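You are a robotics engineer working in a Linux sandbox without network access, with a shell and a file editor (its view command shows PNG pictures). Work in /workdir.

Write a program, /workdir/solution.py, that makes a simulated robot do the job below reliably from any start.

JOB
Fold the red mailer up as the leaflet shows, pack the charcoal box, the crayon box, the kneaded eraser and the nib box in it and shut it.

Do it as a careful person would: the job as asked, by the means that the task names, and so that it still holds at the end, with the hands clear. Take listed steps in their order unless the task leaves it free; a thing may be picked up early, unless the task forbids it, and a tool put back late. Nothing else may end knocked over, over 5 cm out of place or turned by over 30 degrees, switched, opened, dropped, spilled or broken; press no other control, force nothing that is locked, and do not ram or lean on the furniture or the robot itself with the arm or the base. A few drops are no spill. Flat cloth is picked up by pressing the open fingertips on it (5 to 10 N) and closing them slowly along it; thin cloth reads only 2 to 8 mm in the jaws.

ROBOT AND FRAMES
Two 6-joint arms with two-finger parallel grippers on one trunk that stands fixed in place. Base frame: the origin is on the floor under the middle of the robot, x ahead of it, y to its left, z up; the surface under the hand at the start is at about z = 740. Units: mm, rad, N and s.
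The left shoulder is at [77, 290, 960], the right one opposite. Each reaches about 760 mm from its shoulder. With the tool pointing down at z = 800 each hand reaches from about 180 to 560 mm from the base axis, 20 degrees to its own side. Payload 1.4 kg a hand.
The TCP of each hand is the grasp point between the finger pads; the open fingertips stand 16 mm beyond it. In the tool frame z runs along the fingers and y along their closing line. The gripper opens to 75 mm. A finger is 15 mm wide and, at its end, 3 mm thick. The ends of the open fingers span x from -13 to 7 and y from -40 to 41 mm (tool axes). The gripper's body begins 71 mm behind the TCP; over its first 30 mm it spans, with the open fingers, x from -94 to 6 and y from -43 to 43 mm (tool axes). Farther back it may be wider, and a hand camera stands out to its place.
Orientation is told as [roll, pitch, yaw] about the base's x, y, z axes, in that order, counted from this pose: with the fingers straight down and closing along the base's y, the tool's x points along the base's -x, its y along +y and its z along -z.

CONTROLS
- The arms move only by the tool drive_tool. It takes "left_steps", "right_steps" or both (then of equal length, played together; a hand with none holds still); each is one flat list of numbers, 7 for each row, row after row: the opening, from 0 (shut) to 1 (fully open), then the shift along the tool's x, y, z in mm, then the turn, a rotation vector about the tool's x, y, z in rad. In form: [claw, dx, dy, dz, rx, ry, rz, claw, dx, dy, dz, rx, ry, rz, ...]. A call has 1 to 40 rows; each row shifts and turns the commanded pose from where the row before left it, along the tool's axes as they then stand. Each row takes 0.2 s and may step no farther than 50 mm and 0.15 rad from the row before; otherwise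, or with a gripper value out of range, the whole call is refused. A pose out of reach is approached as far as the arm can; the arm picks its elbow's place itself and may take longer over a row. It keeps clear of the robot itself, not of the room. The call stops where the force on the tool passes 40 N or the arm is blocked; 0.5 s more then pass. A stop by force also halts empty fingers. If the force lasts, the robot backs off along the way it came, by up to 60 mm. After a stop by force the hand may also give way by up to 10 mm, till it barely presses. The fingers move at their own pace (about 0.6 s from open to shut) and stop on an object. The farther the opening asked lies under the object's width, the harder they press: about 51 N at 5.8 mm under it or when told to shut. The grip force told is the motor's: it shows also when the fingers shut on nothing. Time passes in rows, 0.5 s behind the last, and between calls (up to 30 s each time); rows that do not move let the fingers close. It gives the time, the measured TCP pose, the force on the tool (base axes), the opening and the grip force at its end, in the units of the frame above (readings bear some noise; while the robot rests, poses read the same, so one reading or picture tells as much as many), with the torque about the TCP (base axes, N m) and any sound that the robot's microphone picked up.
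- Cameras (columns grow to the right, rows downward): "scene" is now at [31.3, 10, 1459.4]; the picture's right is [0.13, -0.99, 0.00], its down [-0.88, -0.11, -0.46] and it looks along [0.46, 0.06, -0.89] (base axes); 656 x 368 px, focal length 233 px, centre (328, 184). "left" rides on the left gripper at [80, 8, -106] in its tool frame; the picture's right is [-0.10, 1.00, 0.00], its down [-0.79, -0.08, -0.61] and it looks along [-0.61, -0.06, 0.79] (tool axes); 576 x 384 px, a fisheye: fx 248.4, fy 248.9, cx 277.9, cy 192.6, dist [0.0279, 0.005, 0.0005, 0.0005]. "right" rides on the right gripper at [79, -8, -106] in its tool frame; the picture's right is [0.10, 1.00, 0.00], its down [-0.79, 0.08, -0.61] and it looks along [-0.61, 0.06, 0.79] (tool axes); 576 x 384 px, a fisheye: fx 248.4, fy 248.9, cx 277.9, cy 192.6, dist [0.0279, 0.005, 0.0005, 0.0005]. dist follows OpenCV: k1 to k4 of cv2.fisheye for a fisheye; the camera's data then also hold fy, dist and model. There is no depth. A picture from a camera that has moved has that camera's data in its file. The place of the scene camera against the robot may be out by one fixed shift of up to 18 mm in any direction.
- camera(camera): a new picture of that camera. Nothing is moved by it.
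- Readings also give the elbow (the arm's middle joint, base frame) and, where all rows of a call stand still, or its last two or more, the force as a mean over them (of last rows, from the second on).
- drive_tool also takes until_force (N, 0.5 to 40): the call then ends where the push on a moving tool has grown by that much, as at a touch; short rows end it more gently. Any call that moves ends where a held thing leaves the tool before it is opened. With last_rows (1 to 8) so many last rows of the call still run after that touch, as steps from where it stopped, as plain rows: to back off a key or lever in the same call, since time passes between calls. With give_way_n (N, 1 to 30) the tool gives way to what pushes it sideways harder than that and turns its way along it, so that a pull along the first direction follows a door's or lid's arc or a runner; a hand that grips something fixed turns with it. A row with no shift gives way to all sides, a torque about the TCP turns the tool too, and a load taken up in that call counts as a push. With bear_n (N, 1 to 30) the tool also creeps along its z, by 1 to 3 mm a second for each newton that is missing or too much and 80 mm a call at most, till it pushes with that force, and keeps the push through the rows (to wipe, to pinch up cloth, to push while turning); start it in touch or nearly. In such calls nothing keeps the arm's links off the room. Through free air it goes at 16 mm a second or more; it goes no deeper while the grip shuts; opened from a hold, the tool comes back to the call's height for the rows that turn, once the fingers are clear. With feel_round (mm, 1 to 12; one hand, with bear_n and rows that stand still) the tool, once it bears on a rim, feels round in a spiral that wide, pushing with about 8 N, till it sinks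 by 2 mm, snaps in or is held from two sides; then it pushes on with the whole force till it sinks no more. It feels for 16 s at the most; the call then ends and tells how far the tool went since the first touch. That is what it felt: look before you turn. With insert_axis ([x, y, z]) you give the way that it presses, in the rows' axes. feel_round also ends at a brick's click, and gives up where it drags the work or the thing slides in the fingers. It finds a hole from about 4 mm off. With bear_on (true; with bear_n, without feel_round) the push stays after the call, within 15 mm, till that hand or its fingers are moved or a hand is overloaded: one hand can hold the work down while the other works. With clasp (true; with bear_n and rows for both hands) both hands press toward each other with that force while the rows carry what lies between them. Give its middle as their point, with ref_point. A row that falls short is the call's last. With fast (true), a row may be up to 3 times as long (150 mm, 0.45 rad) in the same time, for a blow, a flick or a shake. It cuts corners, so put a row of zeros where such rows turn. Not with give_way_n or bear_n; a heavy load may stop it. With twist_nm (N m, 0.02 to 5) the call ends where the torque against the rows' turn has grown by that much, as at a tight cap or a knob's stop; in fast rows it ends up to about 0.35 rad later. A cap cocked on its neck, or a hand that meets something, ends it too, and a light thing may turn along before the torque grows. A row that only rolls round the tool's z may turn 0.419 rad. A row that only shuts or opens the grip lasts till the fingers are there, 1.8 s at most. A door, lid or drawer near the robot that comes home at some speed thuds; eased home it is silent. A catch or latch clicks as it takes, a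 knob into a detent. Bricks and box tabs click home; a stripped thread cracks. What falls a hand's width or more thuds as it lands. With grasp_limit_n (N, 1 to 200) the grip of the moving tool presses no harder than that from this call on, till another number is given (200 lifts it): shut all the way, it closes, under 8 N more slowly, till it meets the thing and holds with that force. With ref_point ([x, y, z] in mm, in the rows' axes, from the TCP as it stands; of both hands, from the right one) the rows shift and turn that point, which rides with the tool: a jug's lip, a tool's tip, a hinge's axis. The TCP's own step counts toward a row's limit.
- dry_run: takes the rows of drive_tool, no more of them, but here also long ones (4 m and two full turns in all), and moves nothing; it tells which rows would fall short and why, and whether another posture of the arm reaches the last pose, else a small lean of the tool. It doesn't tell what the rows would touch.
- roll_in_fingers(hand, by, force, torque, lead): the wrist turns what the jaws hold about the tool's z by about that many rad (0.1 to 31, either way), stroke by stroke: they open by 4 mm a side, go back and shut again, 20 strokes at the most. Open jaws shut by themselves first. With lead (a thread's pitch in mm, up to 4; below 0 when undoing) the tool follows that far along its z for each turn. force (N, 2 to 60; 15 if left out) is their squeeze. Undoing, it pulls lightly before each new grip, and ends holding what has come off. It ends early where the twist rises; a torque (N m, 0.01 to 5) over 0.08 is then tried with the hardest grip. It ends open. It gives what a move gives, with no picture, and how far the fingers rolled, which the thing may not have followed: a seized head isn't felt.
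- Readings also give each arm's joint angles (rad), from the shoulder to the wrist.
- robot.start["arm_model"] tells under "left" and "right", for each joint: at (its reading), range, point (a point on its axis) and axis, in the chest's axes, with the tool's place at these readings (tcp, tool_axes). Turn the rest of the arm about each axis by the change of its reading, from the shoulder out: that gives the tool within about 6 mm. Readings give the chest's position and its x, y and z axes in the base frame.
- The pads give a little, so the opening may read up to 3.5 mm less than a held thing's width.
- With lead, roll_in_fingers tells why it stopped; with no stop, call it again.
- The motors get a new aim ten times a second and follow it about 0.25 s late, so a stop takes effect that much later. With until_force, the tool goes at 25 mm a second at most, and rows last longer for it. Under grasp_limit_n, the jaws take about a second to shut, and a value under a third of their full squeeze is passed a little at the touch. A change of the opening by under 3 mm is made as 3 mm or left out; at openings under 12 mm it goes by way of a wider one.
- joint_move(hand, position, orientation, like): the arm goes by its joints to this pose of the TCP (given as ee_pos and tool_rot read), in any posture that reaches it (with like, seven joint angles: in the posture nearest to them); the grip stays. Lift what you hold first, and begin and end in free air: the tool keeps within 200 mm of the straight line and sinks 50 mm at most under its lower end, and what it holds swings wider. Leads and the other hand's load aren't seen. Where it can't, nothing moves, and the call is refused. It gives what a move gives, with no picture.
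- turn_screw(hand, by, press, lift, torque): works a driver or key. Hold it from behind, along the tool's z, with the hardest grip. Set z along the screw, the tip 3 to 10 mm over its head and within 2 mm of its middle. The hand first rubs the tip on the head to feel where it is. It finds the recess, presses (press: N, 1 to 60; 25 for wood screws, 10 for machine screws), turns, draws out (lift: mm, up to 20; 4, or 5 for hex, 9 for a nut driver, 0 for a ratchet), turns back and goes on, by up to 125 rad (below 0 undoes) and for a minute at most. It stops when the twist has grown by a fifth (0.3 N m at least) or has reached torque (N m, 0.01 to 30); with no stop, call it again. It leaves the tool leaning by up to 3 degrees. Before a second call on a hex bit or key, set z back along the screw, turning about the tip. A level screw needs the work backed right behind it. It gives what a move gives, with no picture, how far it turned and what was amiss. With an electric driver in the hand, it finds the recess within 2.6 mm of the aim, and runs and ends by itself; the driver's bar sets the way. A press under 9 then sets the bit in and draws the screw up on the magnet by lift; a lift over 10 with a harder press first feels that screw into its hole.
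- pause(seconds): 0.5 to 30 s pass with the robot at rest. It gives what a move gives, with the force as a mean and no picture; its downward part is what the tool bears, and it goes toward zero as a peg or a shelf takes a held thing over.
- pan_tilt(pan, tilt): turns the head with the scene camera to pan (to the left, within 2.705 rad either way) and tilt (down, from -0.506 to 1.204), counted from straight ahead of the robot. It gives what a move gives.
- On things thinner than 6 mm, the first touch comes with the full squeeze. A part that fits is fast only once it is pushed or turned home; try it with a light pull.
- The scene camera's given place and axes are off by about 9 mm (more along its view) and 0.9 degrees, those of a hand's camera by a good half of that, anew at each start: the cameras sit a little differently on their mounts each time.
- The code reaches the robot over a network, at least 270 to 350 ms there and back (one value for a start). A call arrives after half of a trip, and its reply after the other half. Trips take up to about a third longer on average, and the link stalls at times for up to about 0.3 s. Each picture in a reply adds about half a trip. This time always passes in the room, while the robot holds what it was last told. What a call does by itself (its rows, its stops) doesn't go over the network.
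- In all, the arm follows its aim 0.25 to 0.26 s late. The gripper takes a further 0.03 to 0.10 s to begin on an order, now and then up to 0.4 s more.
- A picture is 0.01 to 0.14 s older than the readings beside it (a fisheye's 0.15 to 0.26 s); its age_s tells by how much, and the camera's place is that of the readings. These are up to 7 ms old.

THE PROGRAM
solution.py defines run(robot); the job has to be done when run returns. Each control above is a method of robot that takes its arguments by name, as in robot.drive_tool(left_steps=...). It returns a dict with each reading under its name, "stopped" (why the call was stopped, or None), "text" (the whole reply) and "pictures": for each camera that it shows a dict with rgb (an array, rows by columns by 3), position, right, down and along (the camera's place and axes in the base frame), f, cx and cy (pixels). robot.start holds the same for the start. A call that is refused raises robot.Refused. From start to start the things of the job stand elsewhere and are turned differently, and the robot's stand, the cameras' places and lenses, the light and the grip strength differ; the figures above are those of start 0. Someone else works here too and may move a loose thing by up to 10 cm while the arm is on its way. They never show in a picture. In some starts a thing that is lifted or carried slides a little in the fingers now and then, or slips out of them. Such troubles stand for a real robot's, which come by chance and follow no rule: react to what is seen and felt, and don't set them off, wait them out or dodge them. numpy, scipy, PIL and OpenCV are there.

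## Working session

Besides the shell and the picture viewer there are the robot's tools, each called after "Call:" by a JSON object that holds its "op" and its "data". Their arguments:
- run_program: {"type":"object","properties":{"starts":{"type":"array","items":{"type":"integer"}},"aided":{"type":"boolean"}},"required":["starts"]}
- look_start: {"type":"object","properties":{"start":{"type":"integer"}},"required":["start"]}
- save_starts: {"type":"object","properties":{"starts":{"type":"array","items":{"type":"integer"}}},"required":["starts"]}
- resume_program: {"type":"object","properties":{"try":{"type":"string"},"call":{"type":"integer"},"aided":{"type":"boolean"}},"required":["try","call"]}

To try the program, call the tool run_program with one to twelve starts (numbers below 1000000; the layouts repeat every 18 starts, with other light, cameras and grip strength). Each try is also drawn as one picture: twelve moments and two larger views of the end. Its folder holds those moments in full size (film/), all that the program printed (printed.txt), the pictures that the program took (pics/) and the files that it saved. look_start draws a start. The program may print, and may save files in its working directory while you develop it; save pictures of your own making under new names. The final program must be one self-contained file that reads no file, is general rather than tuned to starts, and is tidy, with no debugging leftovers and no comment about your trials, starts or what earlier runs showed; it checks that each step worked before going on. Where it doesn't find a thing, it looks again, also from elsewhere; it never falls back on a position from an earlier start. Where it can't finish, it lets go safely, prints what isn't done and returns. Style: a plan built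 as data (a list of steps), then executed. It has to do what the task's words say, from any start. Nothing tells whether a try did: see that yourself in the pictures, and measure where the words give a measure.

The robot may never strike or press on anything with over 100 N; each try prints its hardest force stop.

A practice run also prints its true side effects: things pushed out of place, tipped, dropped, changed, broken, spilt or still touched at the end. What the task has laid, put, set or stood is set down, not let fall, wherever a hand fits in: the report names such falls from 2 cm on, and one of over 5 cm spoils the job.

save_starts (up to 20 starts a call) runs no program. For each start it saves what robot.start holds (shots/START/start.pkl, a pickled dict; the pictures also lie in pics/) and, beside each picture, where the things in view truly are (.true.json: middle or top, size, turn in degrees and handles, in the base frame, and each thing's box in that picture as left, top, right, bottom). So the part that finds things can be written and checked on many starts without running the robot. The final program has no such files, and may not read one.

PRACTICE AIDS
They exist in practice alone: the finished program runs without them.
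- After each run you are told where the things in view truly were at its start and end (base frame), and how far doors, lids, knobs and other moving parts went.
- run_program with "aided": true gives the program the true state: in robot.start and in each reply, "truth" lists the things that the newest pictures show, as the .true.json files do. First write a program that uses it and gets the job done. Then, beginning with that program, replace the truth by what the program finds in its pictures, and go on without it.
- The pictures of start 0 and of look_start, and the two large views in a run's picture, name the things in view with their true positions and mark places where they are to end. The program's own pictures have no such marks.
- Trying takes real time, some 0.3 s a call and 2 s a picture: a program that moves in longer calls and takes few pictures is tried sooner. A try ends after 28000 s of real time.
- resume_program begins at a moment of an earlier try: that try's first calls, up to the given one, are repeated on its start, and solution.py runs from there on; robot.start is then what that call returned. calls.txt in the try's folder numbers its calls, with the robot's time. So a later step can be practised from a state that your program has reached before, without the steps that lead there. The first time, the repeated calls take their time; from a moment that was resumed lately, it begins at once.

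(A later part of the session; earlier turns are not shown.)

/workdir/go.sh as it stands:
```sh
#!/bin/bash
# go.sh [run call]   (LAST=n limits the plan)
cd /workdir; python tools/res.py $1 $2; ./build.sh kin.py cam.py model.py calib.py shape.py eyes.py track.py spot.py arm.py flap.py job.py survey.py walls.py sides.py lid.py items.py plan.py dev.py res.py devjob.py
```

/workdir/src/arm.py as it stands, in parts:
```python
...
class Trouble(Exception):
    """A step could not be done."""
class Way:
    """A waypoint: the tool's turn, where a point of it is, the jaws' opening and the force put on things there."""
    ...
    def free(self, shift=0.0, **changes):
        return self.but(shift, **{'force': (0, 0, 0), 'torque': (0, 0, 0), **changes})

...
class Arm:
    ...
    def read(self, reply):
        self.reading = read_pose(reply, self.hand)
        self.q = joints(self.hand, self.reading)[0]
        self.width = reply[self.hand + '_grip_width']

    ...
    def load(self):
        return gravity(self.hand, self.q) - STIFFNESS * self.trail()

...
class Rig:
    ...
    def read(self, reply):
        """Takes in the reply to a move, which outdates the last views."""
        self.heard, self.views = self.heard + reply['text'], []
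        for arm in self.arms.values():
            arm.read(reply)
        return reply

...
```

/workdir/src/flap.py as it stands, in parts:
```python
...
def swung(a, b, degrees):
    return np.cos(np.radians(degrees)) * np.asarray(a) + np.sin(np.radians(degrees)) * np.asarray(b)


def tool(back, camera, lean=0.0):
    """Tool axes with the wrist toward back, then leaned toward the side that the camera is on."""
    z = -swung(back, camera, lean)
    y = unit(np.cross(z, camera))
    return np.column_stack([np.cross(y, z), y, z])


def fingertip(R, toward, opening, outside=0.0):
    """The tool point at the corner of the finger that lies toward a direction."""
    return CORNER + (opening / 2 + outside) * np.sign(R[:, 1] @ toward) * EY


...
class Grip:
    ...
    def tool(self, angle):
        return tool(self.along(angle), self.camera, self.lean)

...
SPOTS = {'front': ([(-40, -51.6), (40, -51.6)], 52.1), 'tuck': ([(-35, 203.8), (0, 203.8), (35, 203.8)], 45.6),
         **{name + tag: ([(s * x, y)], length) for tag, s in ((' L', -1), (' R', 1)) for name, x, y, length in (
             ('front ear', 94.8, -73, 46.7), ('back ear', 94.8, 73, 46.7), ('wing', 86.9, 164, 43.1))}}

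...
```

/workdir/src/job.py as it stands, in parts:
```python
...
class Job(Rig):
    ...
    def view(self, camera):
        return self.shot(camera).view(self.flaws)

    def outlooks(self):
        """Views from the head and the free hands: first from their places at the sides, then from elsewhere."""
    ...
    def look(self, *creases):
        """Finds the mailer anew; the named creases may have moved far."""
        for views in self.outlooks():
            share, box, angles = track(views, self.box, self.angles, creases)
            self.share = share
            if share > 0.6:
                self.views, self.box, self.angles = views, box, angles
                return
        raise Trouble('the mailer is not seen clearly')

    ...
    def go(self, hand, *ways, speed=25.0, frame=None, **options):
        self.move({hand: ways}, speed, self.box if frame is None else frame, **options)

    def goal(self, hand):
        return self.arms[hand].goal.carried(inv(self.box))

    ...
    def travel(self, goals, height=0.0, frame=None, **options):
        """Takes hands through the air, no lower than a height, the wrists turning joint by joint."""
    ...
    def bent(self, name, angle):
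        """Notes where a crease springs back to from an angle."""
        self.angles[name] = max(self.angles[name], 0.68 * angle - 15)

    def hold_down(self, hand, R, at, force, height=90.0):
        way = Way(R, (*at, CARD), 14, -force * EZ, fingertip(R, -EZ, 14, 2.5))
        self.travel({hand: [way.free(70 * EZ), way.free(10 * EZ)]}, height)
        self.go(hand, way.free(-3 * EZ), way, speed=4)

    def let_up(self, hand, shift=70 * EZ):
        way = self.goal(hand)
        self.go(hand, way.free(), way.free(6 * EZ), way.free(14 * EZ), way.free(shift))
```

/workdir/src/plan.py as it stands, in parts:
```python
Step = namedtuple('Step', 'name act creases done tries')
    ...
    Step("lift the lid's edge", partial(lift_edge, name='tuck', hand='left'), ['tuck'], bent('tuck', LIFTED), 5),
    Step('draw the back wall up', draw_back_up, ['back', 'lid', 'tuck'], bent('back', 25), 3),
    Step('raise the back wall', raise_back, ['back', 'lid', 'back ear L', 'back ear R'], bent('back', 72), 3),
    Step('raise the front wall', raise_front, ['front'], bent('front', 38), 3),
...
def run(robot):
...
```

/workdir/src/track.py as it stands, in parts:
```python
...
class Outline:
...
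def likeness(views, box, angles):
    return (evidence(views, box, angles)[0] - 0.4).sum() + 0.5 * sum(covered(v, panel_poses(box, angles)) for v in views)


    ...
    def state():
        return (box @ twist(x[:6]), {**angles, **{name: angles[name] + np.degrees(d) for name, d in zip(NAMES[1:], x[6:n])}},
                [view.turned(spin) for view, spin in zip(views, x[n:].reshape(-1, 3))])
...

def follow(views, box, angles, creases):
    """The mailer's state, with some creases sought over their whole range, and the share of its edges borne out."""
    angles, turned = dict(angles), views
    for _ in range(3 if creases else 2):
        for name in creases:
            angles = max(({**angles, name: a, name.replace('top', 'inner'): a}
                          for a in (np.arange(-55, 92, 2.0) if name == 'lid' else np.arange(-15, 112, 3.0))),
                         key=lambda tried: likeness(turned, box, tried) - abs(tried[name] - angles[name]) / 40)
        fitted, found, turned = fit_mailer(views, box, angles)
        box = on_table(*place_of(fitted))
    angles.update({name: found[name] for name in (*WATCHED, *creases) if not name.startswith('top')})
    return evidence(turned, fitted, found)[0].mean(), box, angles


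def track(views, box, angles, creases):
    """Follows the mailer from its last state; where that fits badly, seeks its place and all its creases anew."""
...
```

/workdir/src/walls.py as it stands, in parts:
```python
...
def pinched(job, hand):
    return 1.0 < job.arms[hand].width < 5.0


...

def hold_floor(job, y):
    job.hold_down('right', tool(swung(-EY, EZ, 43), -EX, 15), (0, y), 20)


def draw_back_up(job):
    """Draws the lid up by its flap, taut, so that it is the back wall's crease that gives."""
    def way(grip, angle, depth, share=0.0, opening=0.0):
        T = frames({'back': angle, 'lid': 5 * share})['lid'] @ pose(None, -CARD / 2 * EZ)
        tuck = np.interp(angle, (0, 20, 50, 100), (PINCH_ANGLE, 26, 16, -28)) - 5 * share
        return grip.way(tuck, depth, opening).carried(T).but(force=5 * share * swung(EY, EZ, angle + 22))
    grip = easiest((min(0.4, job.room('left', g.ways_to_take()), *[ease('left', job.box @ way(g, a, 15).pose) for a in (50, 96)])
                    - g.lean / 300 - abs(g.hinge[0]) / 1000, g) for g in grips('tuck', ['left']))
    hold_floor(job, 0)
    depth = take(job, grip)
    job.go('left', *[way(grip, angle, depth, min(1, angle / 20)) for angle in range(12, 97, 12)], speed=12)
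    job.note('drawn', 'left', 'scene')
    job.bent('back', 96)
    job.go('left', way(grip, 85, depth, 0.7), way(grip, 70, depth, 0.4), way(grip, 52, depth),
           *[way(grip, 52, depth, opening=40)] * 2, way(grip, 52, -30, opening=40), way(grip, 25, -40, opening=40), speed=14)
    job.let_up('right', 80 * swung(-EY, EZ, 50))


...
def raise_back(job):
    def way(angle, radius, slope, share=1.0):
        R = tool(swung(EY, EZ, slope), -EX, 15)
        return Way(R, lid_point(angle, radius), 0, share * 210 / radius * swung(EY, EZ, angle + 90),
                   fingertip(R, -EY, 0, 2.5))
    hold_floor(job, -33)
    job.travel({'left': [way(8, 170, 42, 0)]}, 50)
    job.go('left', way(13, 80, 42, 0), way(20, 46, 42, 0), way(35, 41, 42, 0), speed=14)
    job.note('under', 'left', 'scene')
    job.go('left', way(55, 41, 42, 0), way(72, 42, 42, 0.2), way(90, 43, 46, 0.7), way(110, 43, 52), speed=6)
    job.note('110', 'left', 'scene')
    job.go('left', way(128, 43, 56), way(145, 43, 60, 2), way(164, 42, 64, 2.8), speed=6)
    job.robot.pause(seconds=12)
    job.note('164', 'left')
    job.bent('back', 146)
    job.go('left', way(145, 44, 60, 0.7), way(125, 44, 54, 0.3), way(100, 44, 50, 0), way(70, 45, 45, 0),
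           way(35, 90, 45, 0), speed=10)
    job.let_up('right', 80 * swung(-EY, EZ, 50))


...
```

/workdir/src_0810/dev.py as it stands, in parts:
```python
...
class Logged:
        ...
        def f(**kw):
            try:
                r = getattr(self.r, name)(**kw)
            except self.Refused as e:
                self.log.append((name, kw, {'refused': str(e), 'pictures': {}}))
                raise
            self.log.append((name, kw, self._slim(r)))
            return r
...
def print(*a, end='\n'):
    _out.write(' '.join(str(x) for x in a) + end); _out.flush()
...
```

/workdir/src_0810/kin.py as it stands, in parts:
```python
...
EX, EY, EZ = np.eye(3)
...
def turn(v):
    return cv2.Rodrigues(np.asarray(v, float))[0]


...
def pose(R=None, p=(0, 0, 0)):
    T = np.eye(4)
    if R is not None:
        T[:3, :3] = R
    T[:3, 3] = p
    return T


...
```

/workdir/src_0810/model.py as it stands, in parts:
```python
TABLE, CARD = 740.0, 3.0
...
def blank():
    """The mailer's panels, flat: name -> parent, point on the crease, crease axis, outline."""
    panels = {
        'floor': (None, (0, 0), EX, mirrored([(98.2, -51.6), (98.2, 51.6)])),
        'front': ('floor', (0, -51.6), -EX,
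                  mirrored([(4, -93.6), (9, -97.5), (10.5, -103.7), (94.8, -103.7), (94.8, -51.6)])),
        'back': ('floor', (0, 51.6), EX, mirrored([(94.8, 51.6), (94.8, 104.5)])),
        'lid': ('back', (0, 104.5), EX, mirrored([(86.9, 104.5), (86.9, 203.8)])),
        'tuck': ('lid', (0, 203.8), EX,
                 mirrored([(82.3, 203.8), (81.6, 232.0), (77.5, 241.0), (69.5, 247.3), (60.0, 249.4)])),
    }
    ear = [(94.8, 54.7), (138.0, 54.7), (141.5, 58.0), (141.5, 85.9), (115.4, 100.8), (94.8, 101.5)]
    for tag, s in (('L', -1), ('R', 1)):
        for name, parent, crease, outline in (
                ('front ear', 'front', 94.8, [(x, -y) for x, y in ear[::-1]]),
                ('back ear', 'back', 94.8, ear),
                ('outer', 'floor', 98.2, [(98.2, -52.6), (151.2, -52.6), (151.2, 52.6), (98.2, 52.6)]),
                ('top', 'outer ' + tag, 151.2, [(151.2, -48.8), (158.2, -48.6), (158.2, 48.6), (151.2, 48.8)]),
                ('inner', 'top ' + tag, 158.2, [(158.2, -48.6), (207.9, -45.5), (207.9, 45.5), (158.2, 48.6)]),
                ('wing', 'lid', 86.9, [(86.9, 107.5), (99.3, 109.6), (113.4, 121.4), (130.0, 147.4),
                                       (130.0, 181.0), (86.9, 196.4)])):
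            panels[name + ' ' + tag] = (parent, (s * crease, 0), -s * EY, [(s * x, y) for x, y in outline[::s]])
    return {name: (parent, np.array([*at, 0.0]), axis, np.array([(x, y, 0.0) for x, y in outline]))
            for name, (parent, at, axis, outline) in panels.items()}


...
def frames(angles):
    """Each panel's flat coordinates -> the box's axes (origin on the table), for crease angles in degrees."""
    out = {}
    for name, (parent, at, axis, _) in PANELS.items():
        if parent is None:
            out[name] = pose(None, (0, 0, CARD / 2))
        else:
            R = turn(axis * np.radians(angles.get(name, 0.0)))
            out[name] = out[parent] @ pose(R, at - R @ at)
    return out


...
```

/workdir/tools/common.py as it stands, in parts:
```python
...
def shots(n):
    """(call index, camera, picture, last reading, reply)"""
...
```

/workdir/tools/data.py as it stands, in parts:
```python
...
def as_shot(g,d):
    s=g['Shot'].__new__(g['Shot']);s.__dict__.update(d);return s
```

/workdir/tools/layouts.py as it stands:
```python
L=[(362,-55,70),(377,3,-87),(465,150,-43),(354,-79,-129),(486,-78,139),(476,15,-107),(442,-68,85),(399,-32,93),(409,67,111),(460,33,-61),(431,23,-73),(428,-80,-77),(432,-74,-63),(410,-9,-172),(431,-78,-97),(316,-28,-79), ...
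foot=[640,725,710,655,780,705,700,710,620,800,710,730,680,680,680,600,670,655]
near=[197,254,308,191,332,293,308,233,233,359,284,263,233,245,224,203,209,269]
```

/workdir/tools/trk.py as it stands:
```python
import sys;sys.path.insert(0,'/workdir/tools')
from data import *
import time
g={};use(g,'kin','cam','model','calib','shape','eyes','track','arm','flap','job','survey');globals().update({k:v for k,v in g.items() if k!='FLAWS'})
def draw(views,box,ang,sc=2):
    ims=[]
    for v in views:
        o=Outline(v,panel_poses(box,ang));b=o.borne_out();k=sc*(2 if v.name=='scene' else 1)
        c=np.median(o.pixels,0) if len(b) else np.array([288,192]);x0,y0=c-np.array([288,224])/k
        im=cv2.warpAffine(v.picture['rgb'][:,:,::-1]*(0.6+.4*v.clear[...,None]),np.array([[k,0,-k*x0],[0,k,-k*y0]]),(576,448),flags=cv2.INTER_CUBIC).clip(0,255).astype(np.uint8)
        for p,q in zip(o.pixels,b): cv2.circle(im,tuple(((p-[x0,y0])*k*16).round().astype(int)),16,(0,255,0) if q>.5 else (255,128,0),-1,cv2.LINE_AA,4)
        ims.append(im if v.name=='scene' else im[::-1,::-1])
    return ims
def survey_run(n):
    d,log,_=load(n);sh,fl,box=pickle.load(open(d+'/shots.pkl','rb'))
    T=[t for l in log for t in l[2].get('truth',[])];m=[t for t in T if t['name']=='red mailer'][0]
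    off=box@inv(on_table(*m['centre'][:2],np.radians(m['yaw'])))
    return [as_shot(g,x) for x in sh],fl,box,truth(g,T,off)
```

```bash
cd /workdir && cat tools/data.py | head -60; cat > tools/looks.py <<'E'
import sys;sys.path.insert(0,'/workdir/tools')
from trk import *
def dec(x):
    return as_shot(g,dict(x,picture=dict(x['picture'],rgb=cv2.imdecode(x['picture']['rgb'],1)))) if x['picture']['rgb'].ndim<3 else as_shot(g,x)
def looks(run):
    r,s=run.split('/');d=glob.glob('/workdir/runs/%03d_start%s'%(int(r),s))[0];shots,L,fl,off=pickle.load(open(d+'/shots.pkl','rb'))
    S=dict(shots)
    return {n:((lambda n=n:[dec(S[k]).view(fl) for k in range(max(k for k in S if k<=n and S[k]['name']=='scene'),n+1)]),before,cr,box,ang,true) for n,nv,before,cr,box,ang,true in L if n in S}
def show(a): return {k:round(v) for k,v in a.items() if abs(v)>2}
E
cat > /tmp/a.py <<'E'
import sys;sys.path.insert(0,'/workdir/tools')
from looks import *
f,(b0,a0),cr,box,ang,true=looks('78/13')[170];V=f()
print(show(a0),cr,show(ang),show(true))
tr={**a0,**true}
q,b,a=follow(V,b0,tr,[]);print(q,show(a))
print([likeness(V,b,x) for x in (a,ang)], likeness(V,box,ang))
cv2.imwrite('/workdir/pics/t.png',np.vstack([np.hstack(draw(V,box,ang)),np.hstack(draw(V,b,a))]))
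E
python /tmp/a.py
```

```text
from common import *
import types
def old_shots(g,n):
    """list of (index, Shot, truth dict) of an aided start-1 run"""
    d,log,notes=load(n);S=shots(n);st=pickle.load(open(d+'/states.pkl','rb')) if os.path.exists(d+'/states.pkl') else {}
    keys=sorted(st); 
    moves=[i for i,l in enumerate(log) if l[0]=='drive_tool']
    first=0
    for f in range(0,500 if st else 0):
        if all(f+m in st for m in moves[-1:]) and sum(f+m in st for m in moves)>=.8*len(moves) and max(st)<=f+len(log)-1 and min(st)>=f: first=f;break
    out=[]
    for i,c,p,last,r in S:
        if i==0: continue
        k=[x for x in keys if x<=first+i]
        s=pickle.loads(st[k[-1] if k else keys[0]]) if st else {'arms':{h:{'hand':h,'command':g['read_pose'](last,h)} for h in ('left','right')}};arms={}
        for h in ('left','right'):
            a=g['Arm'].__new__(g['Arm']);a.__dict__.update(s['arms'][h]);a.read(last);a.mount=MOUNT[h];arms[h]=a
            if np.abs(a.trail()).max()>.4: a.command=a.reading
        out.append((first+i,g['Shot'](c,p,arms),truth(g,r['truth'],OFF(g)),s))
    return out
SHORT={'front wall':'front','back wall':'back','lid':'lid','lid tuck flap':'tuck','tuck flap':'tuck'}
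for _t,_n in (('L','left'),('R','right')):
    SHORT.update({_n+' '+k:v+' '+_t for k,v in {'front ear':'front ear','back ear':'back ear','outer wall':'outer','wall top':'top','inner wall':'inner','lid wing':'wing'}.items()})
def truth(g,T,off):
    o={'ang':{},'things':{}}
    for t in T:
        if t['name']=='red mailer': o['box']=off@g['on_table'](*t['centre'][:2],np.radians(t['yaw']));o['tilt']=t['tilt']
        elif 'now' in t: o['ang'][SHORT.get(t['name'][11:],t['name'][11:])]=t['now']
        elif 'centre' in t and 'yaw' in t: o['things'][t['name']]=off@g['on_table'](*t['centre'][:2],np.radians(t['yaw']))@g['pose'](None,(0,0,t['centre'][2]-748))
    return o
_sh,FLAWS1,BOX1=pickle.load(open('/workdir/runs/075_start1/shots.pkl','rb'))
MOUNT={s['name']:s['mount'] for s in _sh if 'mount' in s}
def OFF(g): return BOX1@g['inv'](g['on_table'](377,3,np.radians(-87)))
def as_shot(g,d):
    s=g['Shot'].__new__(g['Shot']);s.__dict__.update(d);return s
{'front': 17, 'back': 50, 'tuck': 17, 'wing R': -2} ('back', 'lid', 'tuck') {'front': 57, 'back': 3, 'tuck': 4, 'front ear L': 35, 'outer L': 3, 'front ear R': 10, 'outer R': 4, 'top R': -6, 'inner R': -6} {'front': 18, 'tuck': 3}
0.31530762 {'front': 46, 'back': 39, 'lid': 13, 'tuck': 6}
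[np.float64(-20.63597368086147), np.float64(993.9508247208598)] 1023.4858824958947
```

View /workdir/pics/t.png

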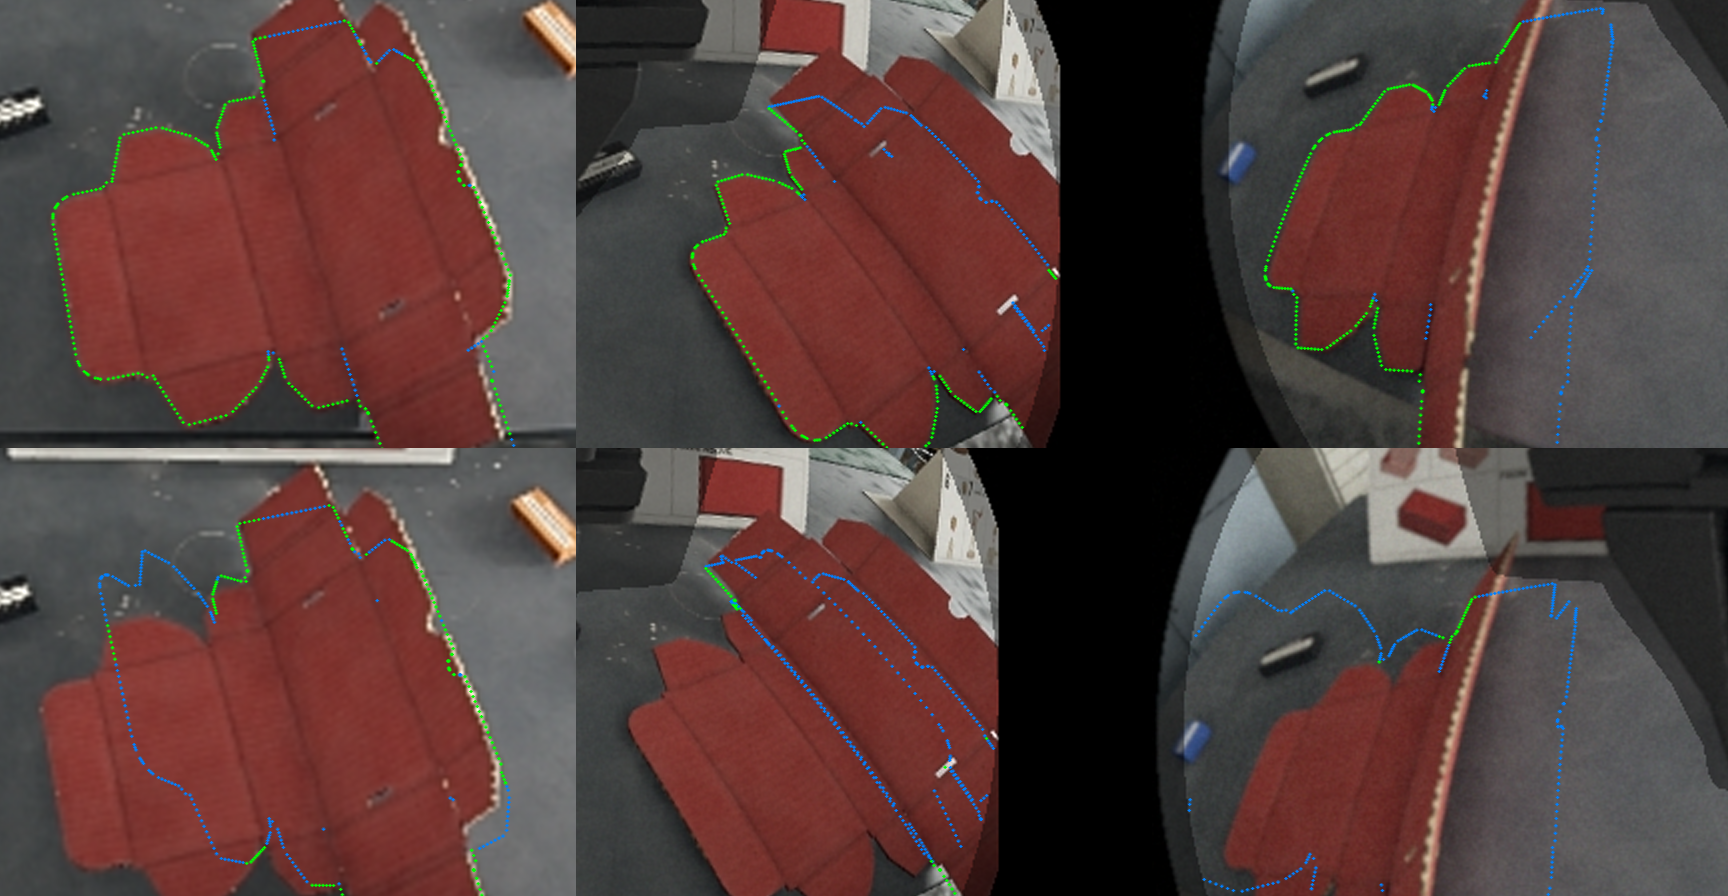

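```bash
cd /workdir && cat tools/ed.py && python - <<'E'
import sys;sys.path.insert(0,'tools')
import re
def sub(f,a,b):
    p='src/'+f;s=open(p).read();assert s.count(a)==1,(f,a,s.count(a));open(p,'w').write(s.replace(a,b))
sub('model.py',"'floor': (None, (0, 0), EX,","'floor': (None, (0, 51.6), -EX,")
sub('model.py','''        if parent is None:
            out[name] = pose(None, (0, 0, CARD / 2))
        else:
            R = turn(axis * np.radians(angles.get(name, 0.0)))
            out[name] = out[parent] @ pose(R, at - R @ at)
''','''        R = turn(axis * np.radians(angles.get(name, 0.0)))
        out[name] = (out[parent] if parent else pose(None, CARD / 2 * EZ)) @ pose(R, at - R @ at)
''')
sub('track.py','''def follow(views''','''def variants(angles, name):
    """The states that one crease can give; with its back wall half up, the blank may rock onto its lid."""
    states = [{**angles, name: a, name.replace('top', 'inner'): a}
              for a in (np.arange(-55, 92, 2.0) if name == 'lid' else np.arange(-15, 112, 3.0))]
    if name == 'back':
        return [{**state, 'floor': rocked} for state in states for rocked in {0.0, state[name] * (12 < state[name] < 70)}]
    return states


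def follow(views''')
sub('track.py','''max(({**angles, name: a, name.replace('top', 'inner'): a}
                          for a in (np.arange(-55, 92, 2.0) if name == 'lid' else np.arange(-15, 112, 3.0))),
''','''max(variants(angles, name),
''')
sub('job.py','''        for views in self.outlooks():
            share, box, angles = track(views, self.box, self.angles, creases)
            self.share = share
            if share > 0.6:
''','''        for least, views in zip((0.72, 0.68, 0.64, 0.6), self.outlooks()):
            share, box, angles = track(views, self.box, self.angles, creases)
            self.share = share
            if share > least:
''')
sub('job.py','''    def hold_down(self, hand, R, at, force, height=90.0):
        way = Way(R, (*at, CARD), 14, -force * EZ, fingertip(R, -EZ, 14, 2.5))
        self.travel({hand: [way.free(70 * EZ), way.free(10 * EZ)]}, height)
        self.go(hand, way.free(-3 * EZ), way, speed=4)

''','')
sub('walls.py','''def hold_floor(job, y):
    job.hold_down('right', tool(swung(-EY, EZ, 43), -EX, 15), (0, y), 20)
''','''def hold_floor(job, y):
    """Presses the floor down with the right hand, which hops there if it is pressing elsewhere."""
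    R = tool(swung(-EY, EZ, 43), -EX, 15)
    way, last = Way(R, (0, y, CARD), 14, -20 * EZ, fingertip(R, -EZ, 14, 2.5)), job.goal('right')
    if last.force.any():
        job.go('right', last.free(), last.free(8 * EZ), way.free(8 * EZ), speed=8)
    else:
        job.travel({'right': [way.free(70 * EZ), way.free(10 * EZ)]}, 90 + job.angles['floor'])
    job.go('right', way.free(-3 * EZ), way, speed=4)
''')
sub('walls.py','''    job.bent('back', 96)
    job.go('left', way(grip, 85, depth, 0.7), way(grip, 70, depth, 0.4), way(grip, 52, depth),
           *[way(grip, 52, depth, opening=40)] * 2, way(grip, 52, -30, opening=40), way(grip, 25, -40, opening=40), speed=14)
    job.let_up('right', 80 * swung(-EY, EZ, 50))
''','''    if not pinched(job, 'left'):
        raise Trouble('the lid slipped out of the fingers')
    job.go('left', way(grip, 85, depth, 0.7), way(grip, 70, depth, 0.4), way(grip, 52, depth), speed=14)
    hold_floor(job, -33)
    job.go('left', *[way(grip, 52, depth, opening=40)] * 2, way(grip, 52, -30, opening=40), way(grip, 25, -40, opening=40),
           speed=14)
''')
sub('walls.py','''    hold_floor(job, -33)
    job.travel({'left': [way(8, 170''','''    if job.angles['back'] < 25:
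        draw_back_up(job)
    else:
        hold_floor(job, -33)
    job.travel({'left': [way(8, 170''')
sub('plan.py',"""    Step('draw the back wall up', draw_back_up, ['back', 'lid', 'tuck'], bent('back', 25), 3),
""","")
sub('plan.py',"['back', 'lid', 'back ear L', 'back ear R']","['back', 'lid', 'tuck', 'back ear L', 'back ear R']")
E
grep -n "hold_down" src/*.py | grep -v "^src/m\|exp\|_old"; cat src/sides.py src/lid.py; cat tools/check.py
```

```text
def sub(f,a,b,n=1):
    p=f'/workdir/src/{f}.py';s=open(p).read();assert a in s,(f,a);open(p,'w').write(s.replace(a,b) if n==0 else s.replace(a,b,n))
def cut(f,a,b,new=''):
    p=f'/workdir/src/{f}.py';s=open(p).read();i=s.index(a);j=s.index(b,i+1) if b else len(s);open(p,'w').write(s[:i]+new+s[j:])
def add(f,t): open(f'/workdir/src/{f}.py','a').write(t)
HOLD_DEPTH, CARRY_ANGLE = 24.0, 72.0
WORKER, TAG = {-1: 'left', 1: 'right'}, {-1: ' L', 1: ' R'}


def leaning(s, outward, frontward):
    """Tool axes with the camera toward the box's front, the wrist leaned toward side s and toward the front."""
    return tool(swung(EZ, s * EX, outward), -EY, frontward)


def carry(job, grip, path):
    """Pinches the front wall and slides the box along a path by it."""
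    pinch(job, grip, HOLD_DEPTH)
    if not pinched(job, grip.hand):
        raise Trouble('the front wall was missed')
    way = grip.way(max(CARRY_ANGLE, job.angles['front']), HOLD_DEPTH).but(EZ)
    job.move({grip.hand: [way.carried(box) for box in [job.box] + path]}, 14)
    job.box = path[-1]


def turn_round(job):
    path = slide(job.box, job.facing(), 1.0)

    def reach(grip):
        return np.cumprod([grip.ease(box, [job.angles['front'], CARRY_ANGLE]) > 0.2 for box in [job.box] + path]).sum() - 1
    grip = easiest((reach(g) - g.lean / 100, g) for g in grips('front'))
    carry(job, grip, path[:reach(grip)])
    let_go(job, grip, job.angles['front'], HOLD_DEPTH)


def holding(s):
    return Grip(WORKER[-s], 'front', (-s * 60, -51.6), 52.1, s, 36)


def can_hold(job, s):
    return min(holding(s).ease(box, [job.angles['front'], CARRY_ANGLE], HOLD_DEPTH)
               for box in [job.box] + slide(job.box, job.facing(), 1.0)) > 0.08 and job.lies_at(job.facing(), 110, 30)


def hold_front(job, s):
    """For work on side s, the other hand takes the front wall, sets the box straight and bears down on it."""
    grip = holding(s)
    if job.holder == grip.hand:
        return
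    release_front(job)
    if not can_hold(job, s):
        turn_round(job)
        job.look()
    carry(job, grip, slide(job.box, job.facing(), 1.0))
    rest = job.angles['front']
    job.go(grip.hand, grip.way(max(CARRY_ANGLE, rest), HOLD_DEPTH, press=6),
           grip.way(np.clip(rest, 83, 90), HOLD_DEPTH, press=12, torque=100 * (rest < 80)), speed=6)
    job.holder, job.front_rest, job.angles['front'] = grip.hand, min(rest, 90), 88
    job.look('front')


def release_front(job):
    if job.holder:
        s = SIDE[job.holder]
        grip, job.holder, job.angles['front'] = holding(s), None, job.front_rest
        job.go(grip.hand, grip.way(job.front_rest, HOLD_DEPTH, press=4), speed=6)
        let_go(job, grip, job.front_rest, HOLD_DEPTH)
        job.go(grip.hand, job.goal(grip.hand).but([-s * 90, -20, 20]), speed=40)
        job.look('front')


def set_straight(job):
    if not job.lies_at(job.facing(), 15, 7):
        hold_front(job, 1)
    release_front(job)


def fold_ear(job, s, wall):
    hand, name, back = WORKER[s], wall + ' ear' + TAG[s], wall == 'back'

    def way(angle, share=1.0, radius=31.0):
        t = back * np.interp(angle, (20, 100), (0, 1))
        T = frames({**job.angles, name: angle, 'back': (1 - t) * job.angles['back'] + t * 90})[name]
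        return Way(tool(swung(EZ, -EY, 4 * back + 20 * t), -s * EX, -30),
                   apply(T, (s * (94.8 + radius), 75 if back else -75, -4)), 0,
                   share * (55 / radius * T[:3, 2] - 1.5 * t * EZ), CORNER)
    hold_front(job, s)
    start = way(job.angles[name] - 22, 0)
    job.travel({hand: [start.but([s * 25, 0, 45]), start]}, 70)
    most = 154 if back else 143
    job.go(hand, *[way(angle) for angle in np.linspace(job.angles[name] + 15, most, 8)], *[way(most)] * 16, speed=8)
    job.angles[name] = most
    job.note('ear', hand)
    job.angles[name] = 82
    job.go(hand, way(115, 0.5), way(90, 0.1), way(60, 0), way(60, 0).but([s * 25, 0, 45]), speed=10)


def side_way(s, outer, roll, radius, opening, outward, share=1.0):
    """The finger on the inner half of a side wall that is raised and rolled by these angles."""
    tag = TAG[s]
    T = frames({'outer' + tag: outer, 'top' + tag: roll / 2, 'inner' + tag: roll / 2})['inner' + tag]
    at = apply(T, (s * (158.2 + radius), np.interp(roll, (60, 120), (-20, -10)), -CARD / 2))
    R = leaning(s, outward, np.interp(outer, (25, 70), (0, 38)))
    point = fingertip(R, -s * EX, opening, 2.5) if radius < 50 else fingertip(R, -s * EX, opening, 4.5) - 18 * EZ
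    return Way(R, at, opening, share * 110 / radius * (T[:3, 2] + s * T[:3, 0] * (roll > 110)), point)


def raise_side(job, s):
    """Tips the box to get a finger under a side wall, and folds that up."""
    hand, holder = WORKER[s], WORKER[-s]
    under = side_way(s, 6, 7, 50, 0, 45, 0)
    job.travel({hand: [under.but([s * 32, 0, 50]), under.but([s * 32, 0, 8])]}, 70)
    held, crease = job.goal(holder), pose(None, -s * 98.2 * EX)
    tipped = held.free().carried(crease @ pose(turn(-s * 0.125 * EY)) @ inv(crease))
    job.move({hand: [under.but(s * 32 * EX)] * 3 + [under], holder: [held.free(), tipped]}, 5, job.box)
    job.move({hand: [side_way(s, 14, 14, 50, 0, 45, 0.3)], holder: [held.free(), held]}, 5, job.box)
    job.go(hand, *[side_way(s, *k) for k in ((30, 20, 50, 0, 45, 0.5), (47, 22, 34, 0, 35, 0.4), (66, 22, 35, 0, 15, 0.4),
                                             (88, 24, 36, 10, 0, 0.5))], speed=9)
    job.angles['outer' + TAG[s]] = 90
    job.note('up', hand)


def roll_in(job, s):
    """Rolls the inner wall over the ears and squeezes it, low down, till its tab drops into the slot."""
    hand, tag = WORKER[s], TAG[s]
    job.go(WORKER[-s], holding(s).way(90, HOLD_DEPTH, press=12, torque=100))
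    job.go(hand, *[side_way(s, 90, *k, 0) for k in ((60, 37, 45), (95, 37, 54), (125, 37, 50), (150, 37, 38), (168, 37, 26))],
           speed=5)
    job.angles.update({'top' + tag: 78, 'inner' + tag: 102, 'front': 90, 'back': 87})
    job.note('168', hand)

    def astride(z, opening, press=0.0):
        return Way(leaning(s, 0, 38), (s * 94.7, -13, z), opening, -press * EZ, CORNER)
    job.heard = ''
    job.go(hand, *[astride(14, 16, -2).but(-3 * s * EX)] * 2, *[astride(14, 0, -2)] * 3, speed=3)
    for opening in (8.5, 9.2, 7.8):
        job.go(hand, *[astride(15, 15)] * 2, *[astride(31, 15)] * 2, *[astride(29, opening)] * 4,
               astride(27, opening, 12), *[astride(21, opening, 17)] * 3, astride(19, opening), speed=4)
        job.note('stroke', hand)
        if 'click' in job.heard:
            break
    job.go(hand, *[astride(19, 32)] * 3, astride(72, 32).but(-5 * EY), astride(80, 32).but([s * 60, -20, 0]),
           speed=14)
    job.front_rest = 84
    job.note('off', hand)


def press_home(job, s):
    hand = WORKER[s]

    def way(z, press=0.0):
        return Way(leaning(s, 0, 34), (s * 92, -16, z), 0, -press * EZ, CORNER)
    job.go(hand, *[way(72)] * 3, way(62), way(53), *[way(54, 23)] * 2, speed=4)
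    job.note('pressed', hand)
    job.go(hand, way(56), way(68), way(75).but([s * 60, -20, 0]))
    job.angles.update({'top' + TAG[s]: 90, 'inner' + TAG[s]: 90})
    job.front_rest = 88


def square_back(job, s):
    """Nudges the back wall upright from behind, so that its ears lie low enough for the side wall to roll over."""
    def way(x, y):
        return Way(tool(EZ, s * EX, 50), (s * x, y, 95), 0, point=CORNER)
    behind = apply(frames(job.angles)['lid'], (0, 145, 0))[1] + 32
    job.travel({WORKER[s]: [way(170, -20), way(170, behind), way(113, behind)]}, 95)
    job.go(WORKER[s], way(113, 40), way(113, 40), speed=6)
    job.note('square', WORKER[s], 'scene', WORKER[s])
    job.angles['back'] = 88
    job.go(WORKER[s], way(115, 88), way(170, 90), way(170, -20))


def is_rolled(job, s):
    return job.angles['outer' + TAG[s]] > 78 and job.angles['top' + TAG[s]] + job.angles['inner' + TAG[s]] > 155


def fold_side(job, s):
    hold_front(job, s)
    if job.angles['back'] < 87 and not job.clicked:
        square_back(job, s)
        job.look('back')
    raise_side(job, s)
    roll_in(job, s)
    press_home(job, s)
    job.look('outer' + TAG[s], 'top' + TAG[s])
    if 'click' in job.heard and is_rolled(job, s):
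        job.clicked.add(s)
        job.angles.update({name + TAG[s]: 90.0 for name in ('outer', 'top', 'inner', 'front ear', 'back ear')})
def on_lid(job, lid):
    """Flat coordinates of the lid and its flaps -> the box's axes, with the lid at this angle."""
    return frames({**job.angles, 'lid': lid})['lid'] @ pose(None, -CARD / 2 * EZ)


def tip_tuck(job, s):
    """Pinches the tuck flap and folds it far over by laying the lid back under it."""
    hand, grip = WORKER[s], Grip(WORKER[s], 'tuck', (s * 50, 203.8), 45.6, s, 38)

    def way(lid, slope, depth=22.0, opening=0.0, share=0.0):
        return grip.way(slope - lid, depth, opening, 5 * share, 270 * share).carried(on_lid(job, lid))
    hold_front(job, s)
    lid = job.angles['lid']
    slope = np.clip(lid + job.angles['tuck'], 20, 60)
    job.travel({hand: [way(lid, slope, -25, 50), way(lid, slope, -5, 50)]}, 150)
    job.go(hand, way(lid, slope, opening=50), *[way(lid, slope)] * 3, speed=7)
    job.note('pinch', hand)
    job.go(hand, *[way(*np.array([lid, slope]) * (1 - t) + np.array([-68, 75]) * t, share=min(1, 3 * t))
                   for t in np.linspace(0.1, 1, 8)], *[way(-68, 75, share=1)] * 15, speed=7)
    job.note('tipped', hand, *HANDS)
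    job.go(hand, way(-50, 66, share=0.4), way(-30, 55), way(-8, 70), speed=8)
    job.note('back', hand, *HANDS)
    job.angles.update(lid=-27, tuck=80)
    job.go(hand, way(-27, 53), *[way(-27, 53, opening=40)] * 2, way(-27, 53, -25, 40),
           way(-27, 53, -25, 40).but([s * 90, 0, -10]), speed=14)


def tip_wing(job, s):
    """Pinches a wing of the lid and turns it to the front."""
    hand, name = WORKER[s], 'wing' + TAG[s]
    grip = Grip(hand, name, (s * 86.9, 156), 43.1, s, -10)

    def way(angle, depth=14.0, opening=0.0, torque=0.0):
        return grip.way(angle, depth, opening, torque=torque).carried(on_lid(job, job.angles['lid']))
    start = max(12.0, job.angles[name])
    job.travel({hand: [way(start, -30, 50).but(-40 * EY), way(start, -25, 50), way(start, -5, 50)]}, 100)
    job.go(hand, way(start, opening=50), *[way(start)] * 3, speed=7)
    job.note('pinch', hand)
    job.go(hand, *[way(angle, torque=100) for angle in np.linspace(start + 15, 100, 5)], *[way(100, torque=100)] * 8, speed=8)
    job.note('tipped', hand)
    job.angles[name] = 54
    job.go(hand, way(54), *[way(54, opening=40)] * 2, way(54, -30, 40), speed=12)


def fold_wing(job, s):
    hand, name = WORKER[s], 'wing' + TAG[s]

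    def way(angle, share=1.0, radius=31.0):
        T = frames({**job.angles, 'lid': job.angles['lid'] - share * np.interp(angle, (90, 160), (0, 12)), name: angle})[name]
        azimuth = np.interp(angle, (30, 90, 165), (12, 28, 64))
        R = tool(swung(swung(s * EX, -EY, azimuth), EZ, 20), swung(s * EX, -EY, azimuth + 90))
        return Way(R, apply(T, (s * (86.9 + radius), 152, -CARD / 2)), 0, share * 85 / radius * T[:3, 2], CORNER)
    hold_front(job, s)
    if job.angles[name] < 40:
        tip_wing(job, s)
    rest = job.angles[name]
    start = way(rest - 30, 0)
    job.travel({hand: [start.but([s * 35, -25, 0]), start.but(25 * s * EX), start]})
    job.go(hand, *[way(rest + t * (168 - rest), min(1, 2 * t)) for t in np.linspace(0, 1, 9)], *[way(168)] * 20, speed=8)
    job.angles[name] = 165
    job.note('wing', hand, hand, 'scene')
    job.angles[name] = 92
    job.go(hand, way(130, 0.5), way(100, 0.1), way(65, 0), way(65, 0).but([s * 40, -20, 0]), speed=10)


def hold_side(job, s):
    """Bears down on the top of a side wall."""
    R = leaning(s, 36, 28)
    way = Way(R, (s * 95.5, -30, 56), 0, -18 * EZ, fingertip(R, -EZ, 0, 2.5))
    job.travel({WORKER[s]: [way.free([s * 30, 0, 35]), way.free(12 * EZ)]}, 80)
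    job.go(WORKER[s], way.free(-2 * EZ), way, speed=4)
    job.note('hold', WORKER[s])


def shut(job, s):
    """One fingertip pulls the lid over, the other squeezes the tuck flap in and leads it down behind the front wall."""
    set_straight(job)
    hold_side(job, -s)
    hand, rest = WORKER[s], job.angles['lid']

    def moment(lid):
        return np.interp(lid - rest, (0, 3, 30, 60), (0, 40, 170, 220))

    def pull(lid, opening=74.0):
        R = tool(swung(EZ, -EY, np.interp(lid, (15, 45), (12, -2))), s * EX, np.interp(lid, (5, 45), (40, 10)))
        T = on_lid(job, lid)
        at = apply(T, (s * 15, 203.8, 0)) - np.interp(lid, (-10, 12), (22, 31)) * swung(EZ, -EY, max(lid, 12))
        return Way(R, at, opening, moment(lid) / np.interp(lid, (5, 20), (99, 68)) * T[:3, 2], fingertip(R, EY, opening, 0.7))

    def astride(lid, y, z, tilt, opening):
        R = tool(swung(EZ, -EY, tilt), s * EX, 10)
        return Way(R, (s * 15, y, z), opening, -moment(lid) / (51.6 - y - opening / 2) * EZ, fingertip(R, -EY, opening, 0.7))

    def squeeze(lid, tuck, reach):
        T = frames({**job.angles, 'lid': lid, 'tuck': tuck})
        a, b = [apply(T[name], (0, 203.8 + y, -CARD / 2)) for name, y in (('tuck', reach), ('lid', -reach))]
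        return astride(lid, a[1], a[2], lid + tuck / 2 - 90, 4 * round(np.linalg.norm(a - b) / 4 - 0.4))
    start = pull(rest).but(11 * EY)
    job.travel({hand: [start.but([s * 140, -12, 48]), start.but([0, -12, 48])]}, 150)
    job.go(hand, start, speed=15)
    job.note('touch', hand, *HANDS)
    for angles in ((rest, rest + 3, rest + 12, 0), (12, 25, 38, 51)):
        job.go(hand, *[pull(angle) for angle in angles], speed=6)
        job.note('lid%d' % angles[-1], hand, *HANDS)
    job.go(hand, *[pull(51, opening) for opening in (68, 62, 56, 52)],
           *[squeeze(*at) for at in np.linspace((49, 84, 32), (55, 118, 30), 10)], speed=3)
    job.note('squeezed', hand, *HANDS)
    job.go(hand, astride(62, -38, 74, 24, 32), astride(73, -42, 62, 24, 32), speed=4)
    job.note('in', hand, *HANDS)
    job.go(hand, astride(74, -48, 60, 21, 38), astride(76, -55, 60, 15, 45), speed=2)
    job.note('free', hand, *HANDS)
    job.go(hand, astride(84, -61, 58, 6, 45), astride(90, -65, 57, -2, 45), speed=1.5)
    job.note('down', hand, *HANDS)
    for press in (10, 20):
        job.go(hand, job.goal(hand).but(force=-press * EZ))
        job.note('press', hand, *HANDS)
    job.let_up(hand, 40 * EZ)
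    job.let_up(WORKER[-s], np.array([-s * 30, 0, 35]))
    job.angles.update(lid=90, tuck=88)
import sys;sys.path.insert(0,'/workdir/tools')
from view import *
import traceback
os.chdir('/tmp');g={};exec(compile(open('/workdir/solution.py').read(),'/workdir/solution.py','exec'),g);g['print']=lambda *a,**k:None
from layouts import L,foot,near
from data import truth
ST=int(sys.argv[1]);m=Mock(g,ST);x=g['Job'](m);rows={h:[] for h in x.arms}
_ap=g['arm_parts']
def thin(h,T,w):
    at=g['chain'](h,g['joints'](h,T)[0])[2];return _ap(h,T,w)[:-2]+[g['rod'](at[2],at[3],45),g['rod'](at[1],at[2],45)]
g['arm_parts']=thin
orig=g['Arm'].row;total=[0];shots=[]
def row(a,w):
    r=orig(a,w);rows[a.hand].append((w.pose,w.opening,min(a.solve(w)[1],g['joints'](a.hand,a.command)[1]),a.command));return r
g['Arm'].row=row
def drive(**kw):
    n=max(map(len,rows.values()));best=(99,-1,-1);st=(99,-1,-1);low=(999,-1);room=9;far=0;total[0]+=n*.2+.9
    S={k:v for k,v in slabs(g,x.box,x.angles).items() if x.angles['back']<=70 or k not in('lid','tuck','wing L','wing R')};names=list(S);card=((99,0,0),'');lid=((99,0,0),'')
    U={k:v for k,v in slabs(g,x.box,{**x.angles,'back':90,'tuck':max(15,x.angles['tuck'])}).items() if k in('lid','tuck','wing L','wing R')} if x.angles['back']>70 else {}
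    for k in list(range(0,n,3))+[n-1]:
        P={};C={}
        for h,a in x.arms.items():
            T,o,r,c=rows[h][k] if rows[h] else (a.goal.pose,a.goal.opening,9,a.command);C[h]=g['arm_parts'](h,c,o);P[h]=g['arm_parts'](h,T,o);room=min(room,r)
            if rows[h]:
                st=min(st,closest(P[h][:-1],[STAND],99),closest(C[h][:-1],[STAND],99));low=min([low]+[(p[:,2].min()-740,i) for i,p in enumerate(P[h]) if i not in(0,5,1,6)])
                Q=np.vstack(P[h]);far=max(far,(Q[:,0]-.15*(Q[:,2]-740)).max())
        card=min([card]+[(closest([p for i,p in enumerate(P[h]) if i not in(0,1,5,6)],list(S.values()),99),h+' row %d/%d'%(k,n)) for h in rows])
        if U: lid=min([lid]+[(closest([p+1e3*(i in(0,1,5,6)) for i,p in enumerate(P[h])],list(U.values()),99),h+' row %d/%d'%(k,n)) for h in rows])
        best=min(best,closest(P['left'],P['right'],99),closest(C['left'],C['right'],99))
    m.n+=1
    if card[0][0]<(5 if card[0][1] in(0,3) else 14): print(m.n,'card',card[1],'%.0f'%card[0][0],[n for i,n in enumerate(NAMES) if i not in(0,1,5,6)][card[0][1]],names[card[0][2]],[s.name for s in traceback.extract_stack() if 'solution' in s.filename][:2])
    if lid[0][0]<15: print(m.n,'LID',lid[1],'%.0f'%lid[0][0],NAMES[lid[0][1]],list(U)[lid[0][2]],[s.name for s in traceback.extract_stack() if 'solution' in s.filename][:2])
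    if best[0]<20 or st[0]<20 or low[0]<8 or room<.08 or far>x.far-8:
        f=[s for s in traceback.extract_stack() if 'solution' in s.filename and s.name not in('move','go','travel','main')]
        print(m.n,'/'.join(s.name+':%d'%s.lineno for s in f),[h for h in rows if rows[h]],'arms %.0f %s %s'%(best[0],NAMES[best[1]],NAMES[best[2]]),'stand %.0f %s'%(st[0],NAMES[st[1]]),'low %.0f %s'%(low[0],NAMES[low[1]]),'room %.2f'%room,'far %d'%(far-x.far))
    r={'text':'left_ click','stopped':None}
    for h,a in x.arms.items():
        T=g['forward'](h,a.aim);rows[h].clear()
        r.update({h+'_ee_pos':T[:3,3],h+'_tool_rot':g['Rot'].from_matrix(T[:3,:3]@g['DOWN']).as_euler('xyz'),h+'_grip_width':max(2,a.goal.opening),h+'_force':[0,0,0],h+'_grasp_force':0})
    m.log.append((0,0,r));return r
m.drive_tool=drive;m.pause=lambda **k:None
x.note=x.tell=x.tell_seek=x.begin=lambda *a:None
x.look=lambda *a:x.home(*[h for h in g['HANDS'] if h!=x.holder]);x.view=lambda c:None;g['seek']=lambda *a:True;g['holds']=lambda *a:True
T={}
for f in glob.glob(f'/workdir/shots/{ST}/pics/*true.json'):
    t=json.load(open(f));T.update(truth(g,t if isinstance(t,list) else t['things'],np.eye(4))['things'])
x.items={n:T[n] for n in g['ITEMS']};x.box=g['on_table'](*L[ST][:2],np.radians(L[ST][2]));x.far=float(os.environ.get('FAR',foot[ST]));x.near=near[ST];x.stand_aside()
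try:
    for step in g['PLAN'][1:int(os.environ.get('LAST',99))]:
        for _ in range(step.tries):
            if not step.done(x): step.act(x);x.look()
        if not step.done(x): print('NOT DONE',step.name)
    print('ok',m.n,'calls %.0f s'%total[0])
except g['Trouble'] as e: print('call',m.n+1,e,step.name,{h:a.aim.round(2) for h,a in x.arms.items()},[s.name+':%d'%s.lineno for s in traceback.extract_tb(e.__traceback__)][1:-1])
```

```bash
cd /workdir && cat tools/push.py; python - <<'E'
import sys;sys.path.insert(0,'tools')
from ed import *
sub('flap',"""for name, x, y, length in (
             ('front ear', 94.8, -73, 46.7), ('back ear', 94.8, 73, 46.7), ('wing', 86.9, 164, 43.1))}}""","""
            for name, x, y, length in (('front ear', 94.8, -73, 46.7), ('wing', 86.9, 164, 43.1))}}""")
sub('flap',"(' R', 1)) \n","(' R', 1))\n")
E
./go.sh; (python tools/push.py "range(9)" > /tmp/p1 2>&1 & python tools/push.py "range(9,18)" > /tmp/p2 2>&1; wait); cat /tmp/p1 /tmp/p2
```

```text
import sys;sys.path.insert(0,'/workdir/tools')
from view import *
os.chdir('/tmp');g={};exec(compile(open('/workdir/solution.py').read(),'/workdir/solution.py','exec'),g)
from layouts import *

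for ST in eval(sys.argv[1]):
    x=g['Job'](Mock(g,ST));x.box=g['on_table'](*L[ST][:2],np.radians(L[ST][2]));x.far=foot[ST];x.near=near[ST];o=[]
    f=lambda:(*g['apply'](x.box,g['MIDDLE'])[:2].round().astype(int).tolist(),round(np.degrees(g['place_of'](x.box)[2])));o.append(f())
    try:
        while not x.lies_at(x.sideways(),15,7) and len(o)<9:
            G,p=g['best_carry'](x);o.append('[%.2f]'%min(x.room(G.hand,G.ways_to_take()+G.ways_to_pry()*(x.angles[G.name]<9)),*[x.room(G.hand,G.ways_to_slide(),b) for b in p]));x.box=p[-1];x.angles[G.name]=15;o.append('%s %s %d'%(G.hand[0],G.name,G.lean)+str(f()))
    except g['Trouble']: o.append('STUCK')
    print(ST,x.near,x.far,*o)
0 197 640 (329, -43, 70) [0.36] r front ear L 18(395, -75, 37) [0.45] r front 32(395, -75, 10)
1 254 725 (412, 5, -87) [0.30] r front ear R 0(389, -52, -59) [0.44] r front ear R 32(380, -75, -32) [0.47] l tuck 32(430, -75, 10)
2 308 710 (489, 176, -43) [0.44] l front 18(485, 148, -37) [0.36] r front 0(458, -75, 10)
3 191 655 (381, -101, -129) [0.52] l front ear L 18(383, -100, -122) [0.29] r wing R 32(395, -89, -63) [0.32] r front ear R 18(360, -75, -34) [0.48] l tuck 32(410, -75, 10)
4 332 780 (463, -104, 139) [0.13] r front ear R 32(465, -101, 125) [0.51] l front ear R 32(444, -85, 96) [0.40] r front ear L 32(482, -75, 24) [0.43] r front 32(482, -75, 10)
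5 293 705 (509, 5, -107) [0.59] l front ear L 18(473, -20, -92) [0.32] r front ear R 32(393, -75, -34) [0.45] l tuck 32(443, -75, 10)
6 308 700 (407, -65, 85) [0.44] r front ear L 32(455, -75, 24) [0.57] r front 32(455, -75, 10)
7 233 710 (364, -34, 93) [0.36] r front ear L 32(430, -75, 31) [0.46] r front 32(430, -75, 10)
8 233 620 (376, 54, 111) [0.18] r front ear L 32(375, -75, 32) [0.41] r front 18(375, -75, 10)
9 359 800 (491, 50, -61) [0.08] r front ear R 32(459, -75, -33) [0.21] r front 32(509, -75, 10)
10 284 710 (464, 33, -73) [0.42] r front ear R 32(384, -75, -32) [0.45] l tuck 32(434, -75, 10)
11 263 730 (462, -72, -77) [0.31] r front ear R 32(380, -75, -26) [0.46] l tuck 18(430, -75, 10)
12 233 680 (463, -58, -63) [0.32] r front ear R 32(380, -75, -26) [0.45] l tuck 18(430, -75, 10)
13 245 680 (415, -44, -172) [0.37] r tuck 0(411, -47, -179) [0.24] l front 32(384, -71, 121) [0.16] r front ear L 32(430, -75, 25) [0.55] l tuck 0(430, -75, 10)
14 224 680 (466, -82, -97) [0.29] r front ear R 18(380, -75, -33) [0.42] l tuck 32(430, -75, 10)
15 203 600 (350, -21, -79) [0.23] l wing L 32(353, -48, -35) [0.45] l tuck 32(355, -75, -12) [0.52] l tuck 0(355, -75, 10)
16 209 670 (361, -51, -67) [0.24] r wing R 32(367, -62, -53) [0.34] r front ear R 18(380, -65, -39) [0.31] l tuck 32(425, -75, 10)
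17 269 655 (498, 128, -80) [0.25] r front ear R 32(360, -75, -32) [0.48] l tuck 32(410, -75, 10)
```

```bash
cd /workdir && for p in "3 4" "9 13" "15 16"; do for s in $p; do (echo "== $s"; LAST=9 python tools/check.py $s 2>&1 | grep -v " card \| LID \|park:\|stand_aside" | cut -c1-200) > /tmp/c$s & done; wait; for s in $p; do cat /tmp/c$s; done; done
```

```text
== 3
46 slide_round:1190/pry:1136/play:747 ['right'] arms 99 upper upper stand 12 cam low 30 f+2 room 0.54 far -234
47 slide_round:1190/pry:1141/play:747 ['right'] arms 99 upper upper stand 18 cam low 22 f+2 room 0.60 far -249
ok 101 calls 343 s
== 4
ok 81 calls 285 s
== 9
37 slide_round:1198/let_go:1208/play:747 ['right'] arms 99 upper upper stand 99 upper low 64 f-2 room 0.08 far -188
38 slide_round:1199/home:963/play:747 ['right'] arms 99 upper upper stand 99 upper low 119 f-2 room 0.04 far -193
ok 85 calls 279 s
== 13
ok 97 calls 320 s
== 15
ok 83 calls 271 s
== 16
50 slide_round:1190/pry:1136/play:747 ['right'] arms 99 upper upper stand 9 cam low 30 f+2 room 0.50 far -250
51 slide_round:1190/pry:1141/play:747 ['right'] arms 99 upper upper stand 15 cam low 22 f+2 room 0.52 far -265
104 turn_round:1321/let_go:1208/play:747 ['right'] arms 99 upper upper stand 20 cam low 57 f-2 room 0.27 far -327
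ok 105 calls 342 s
```

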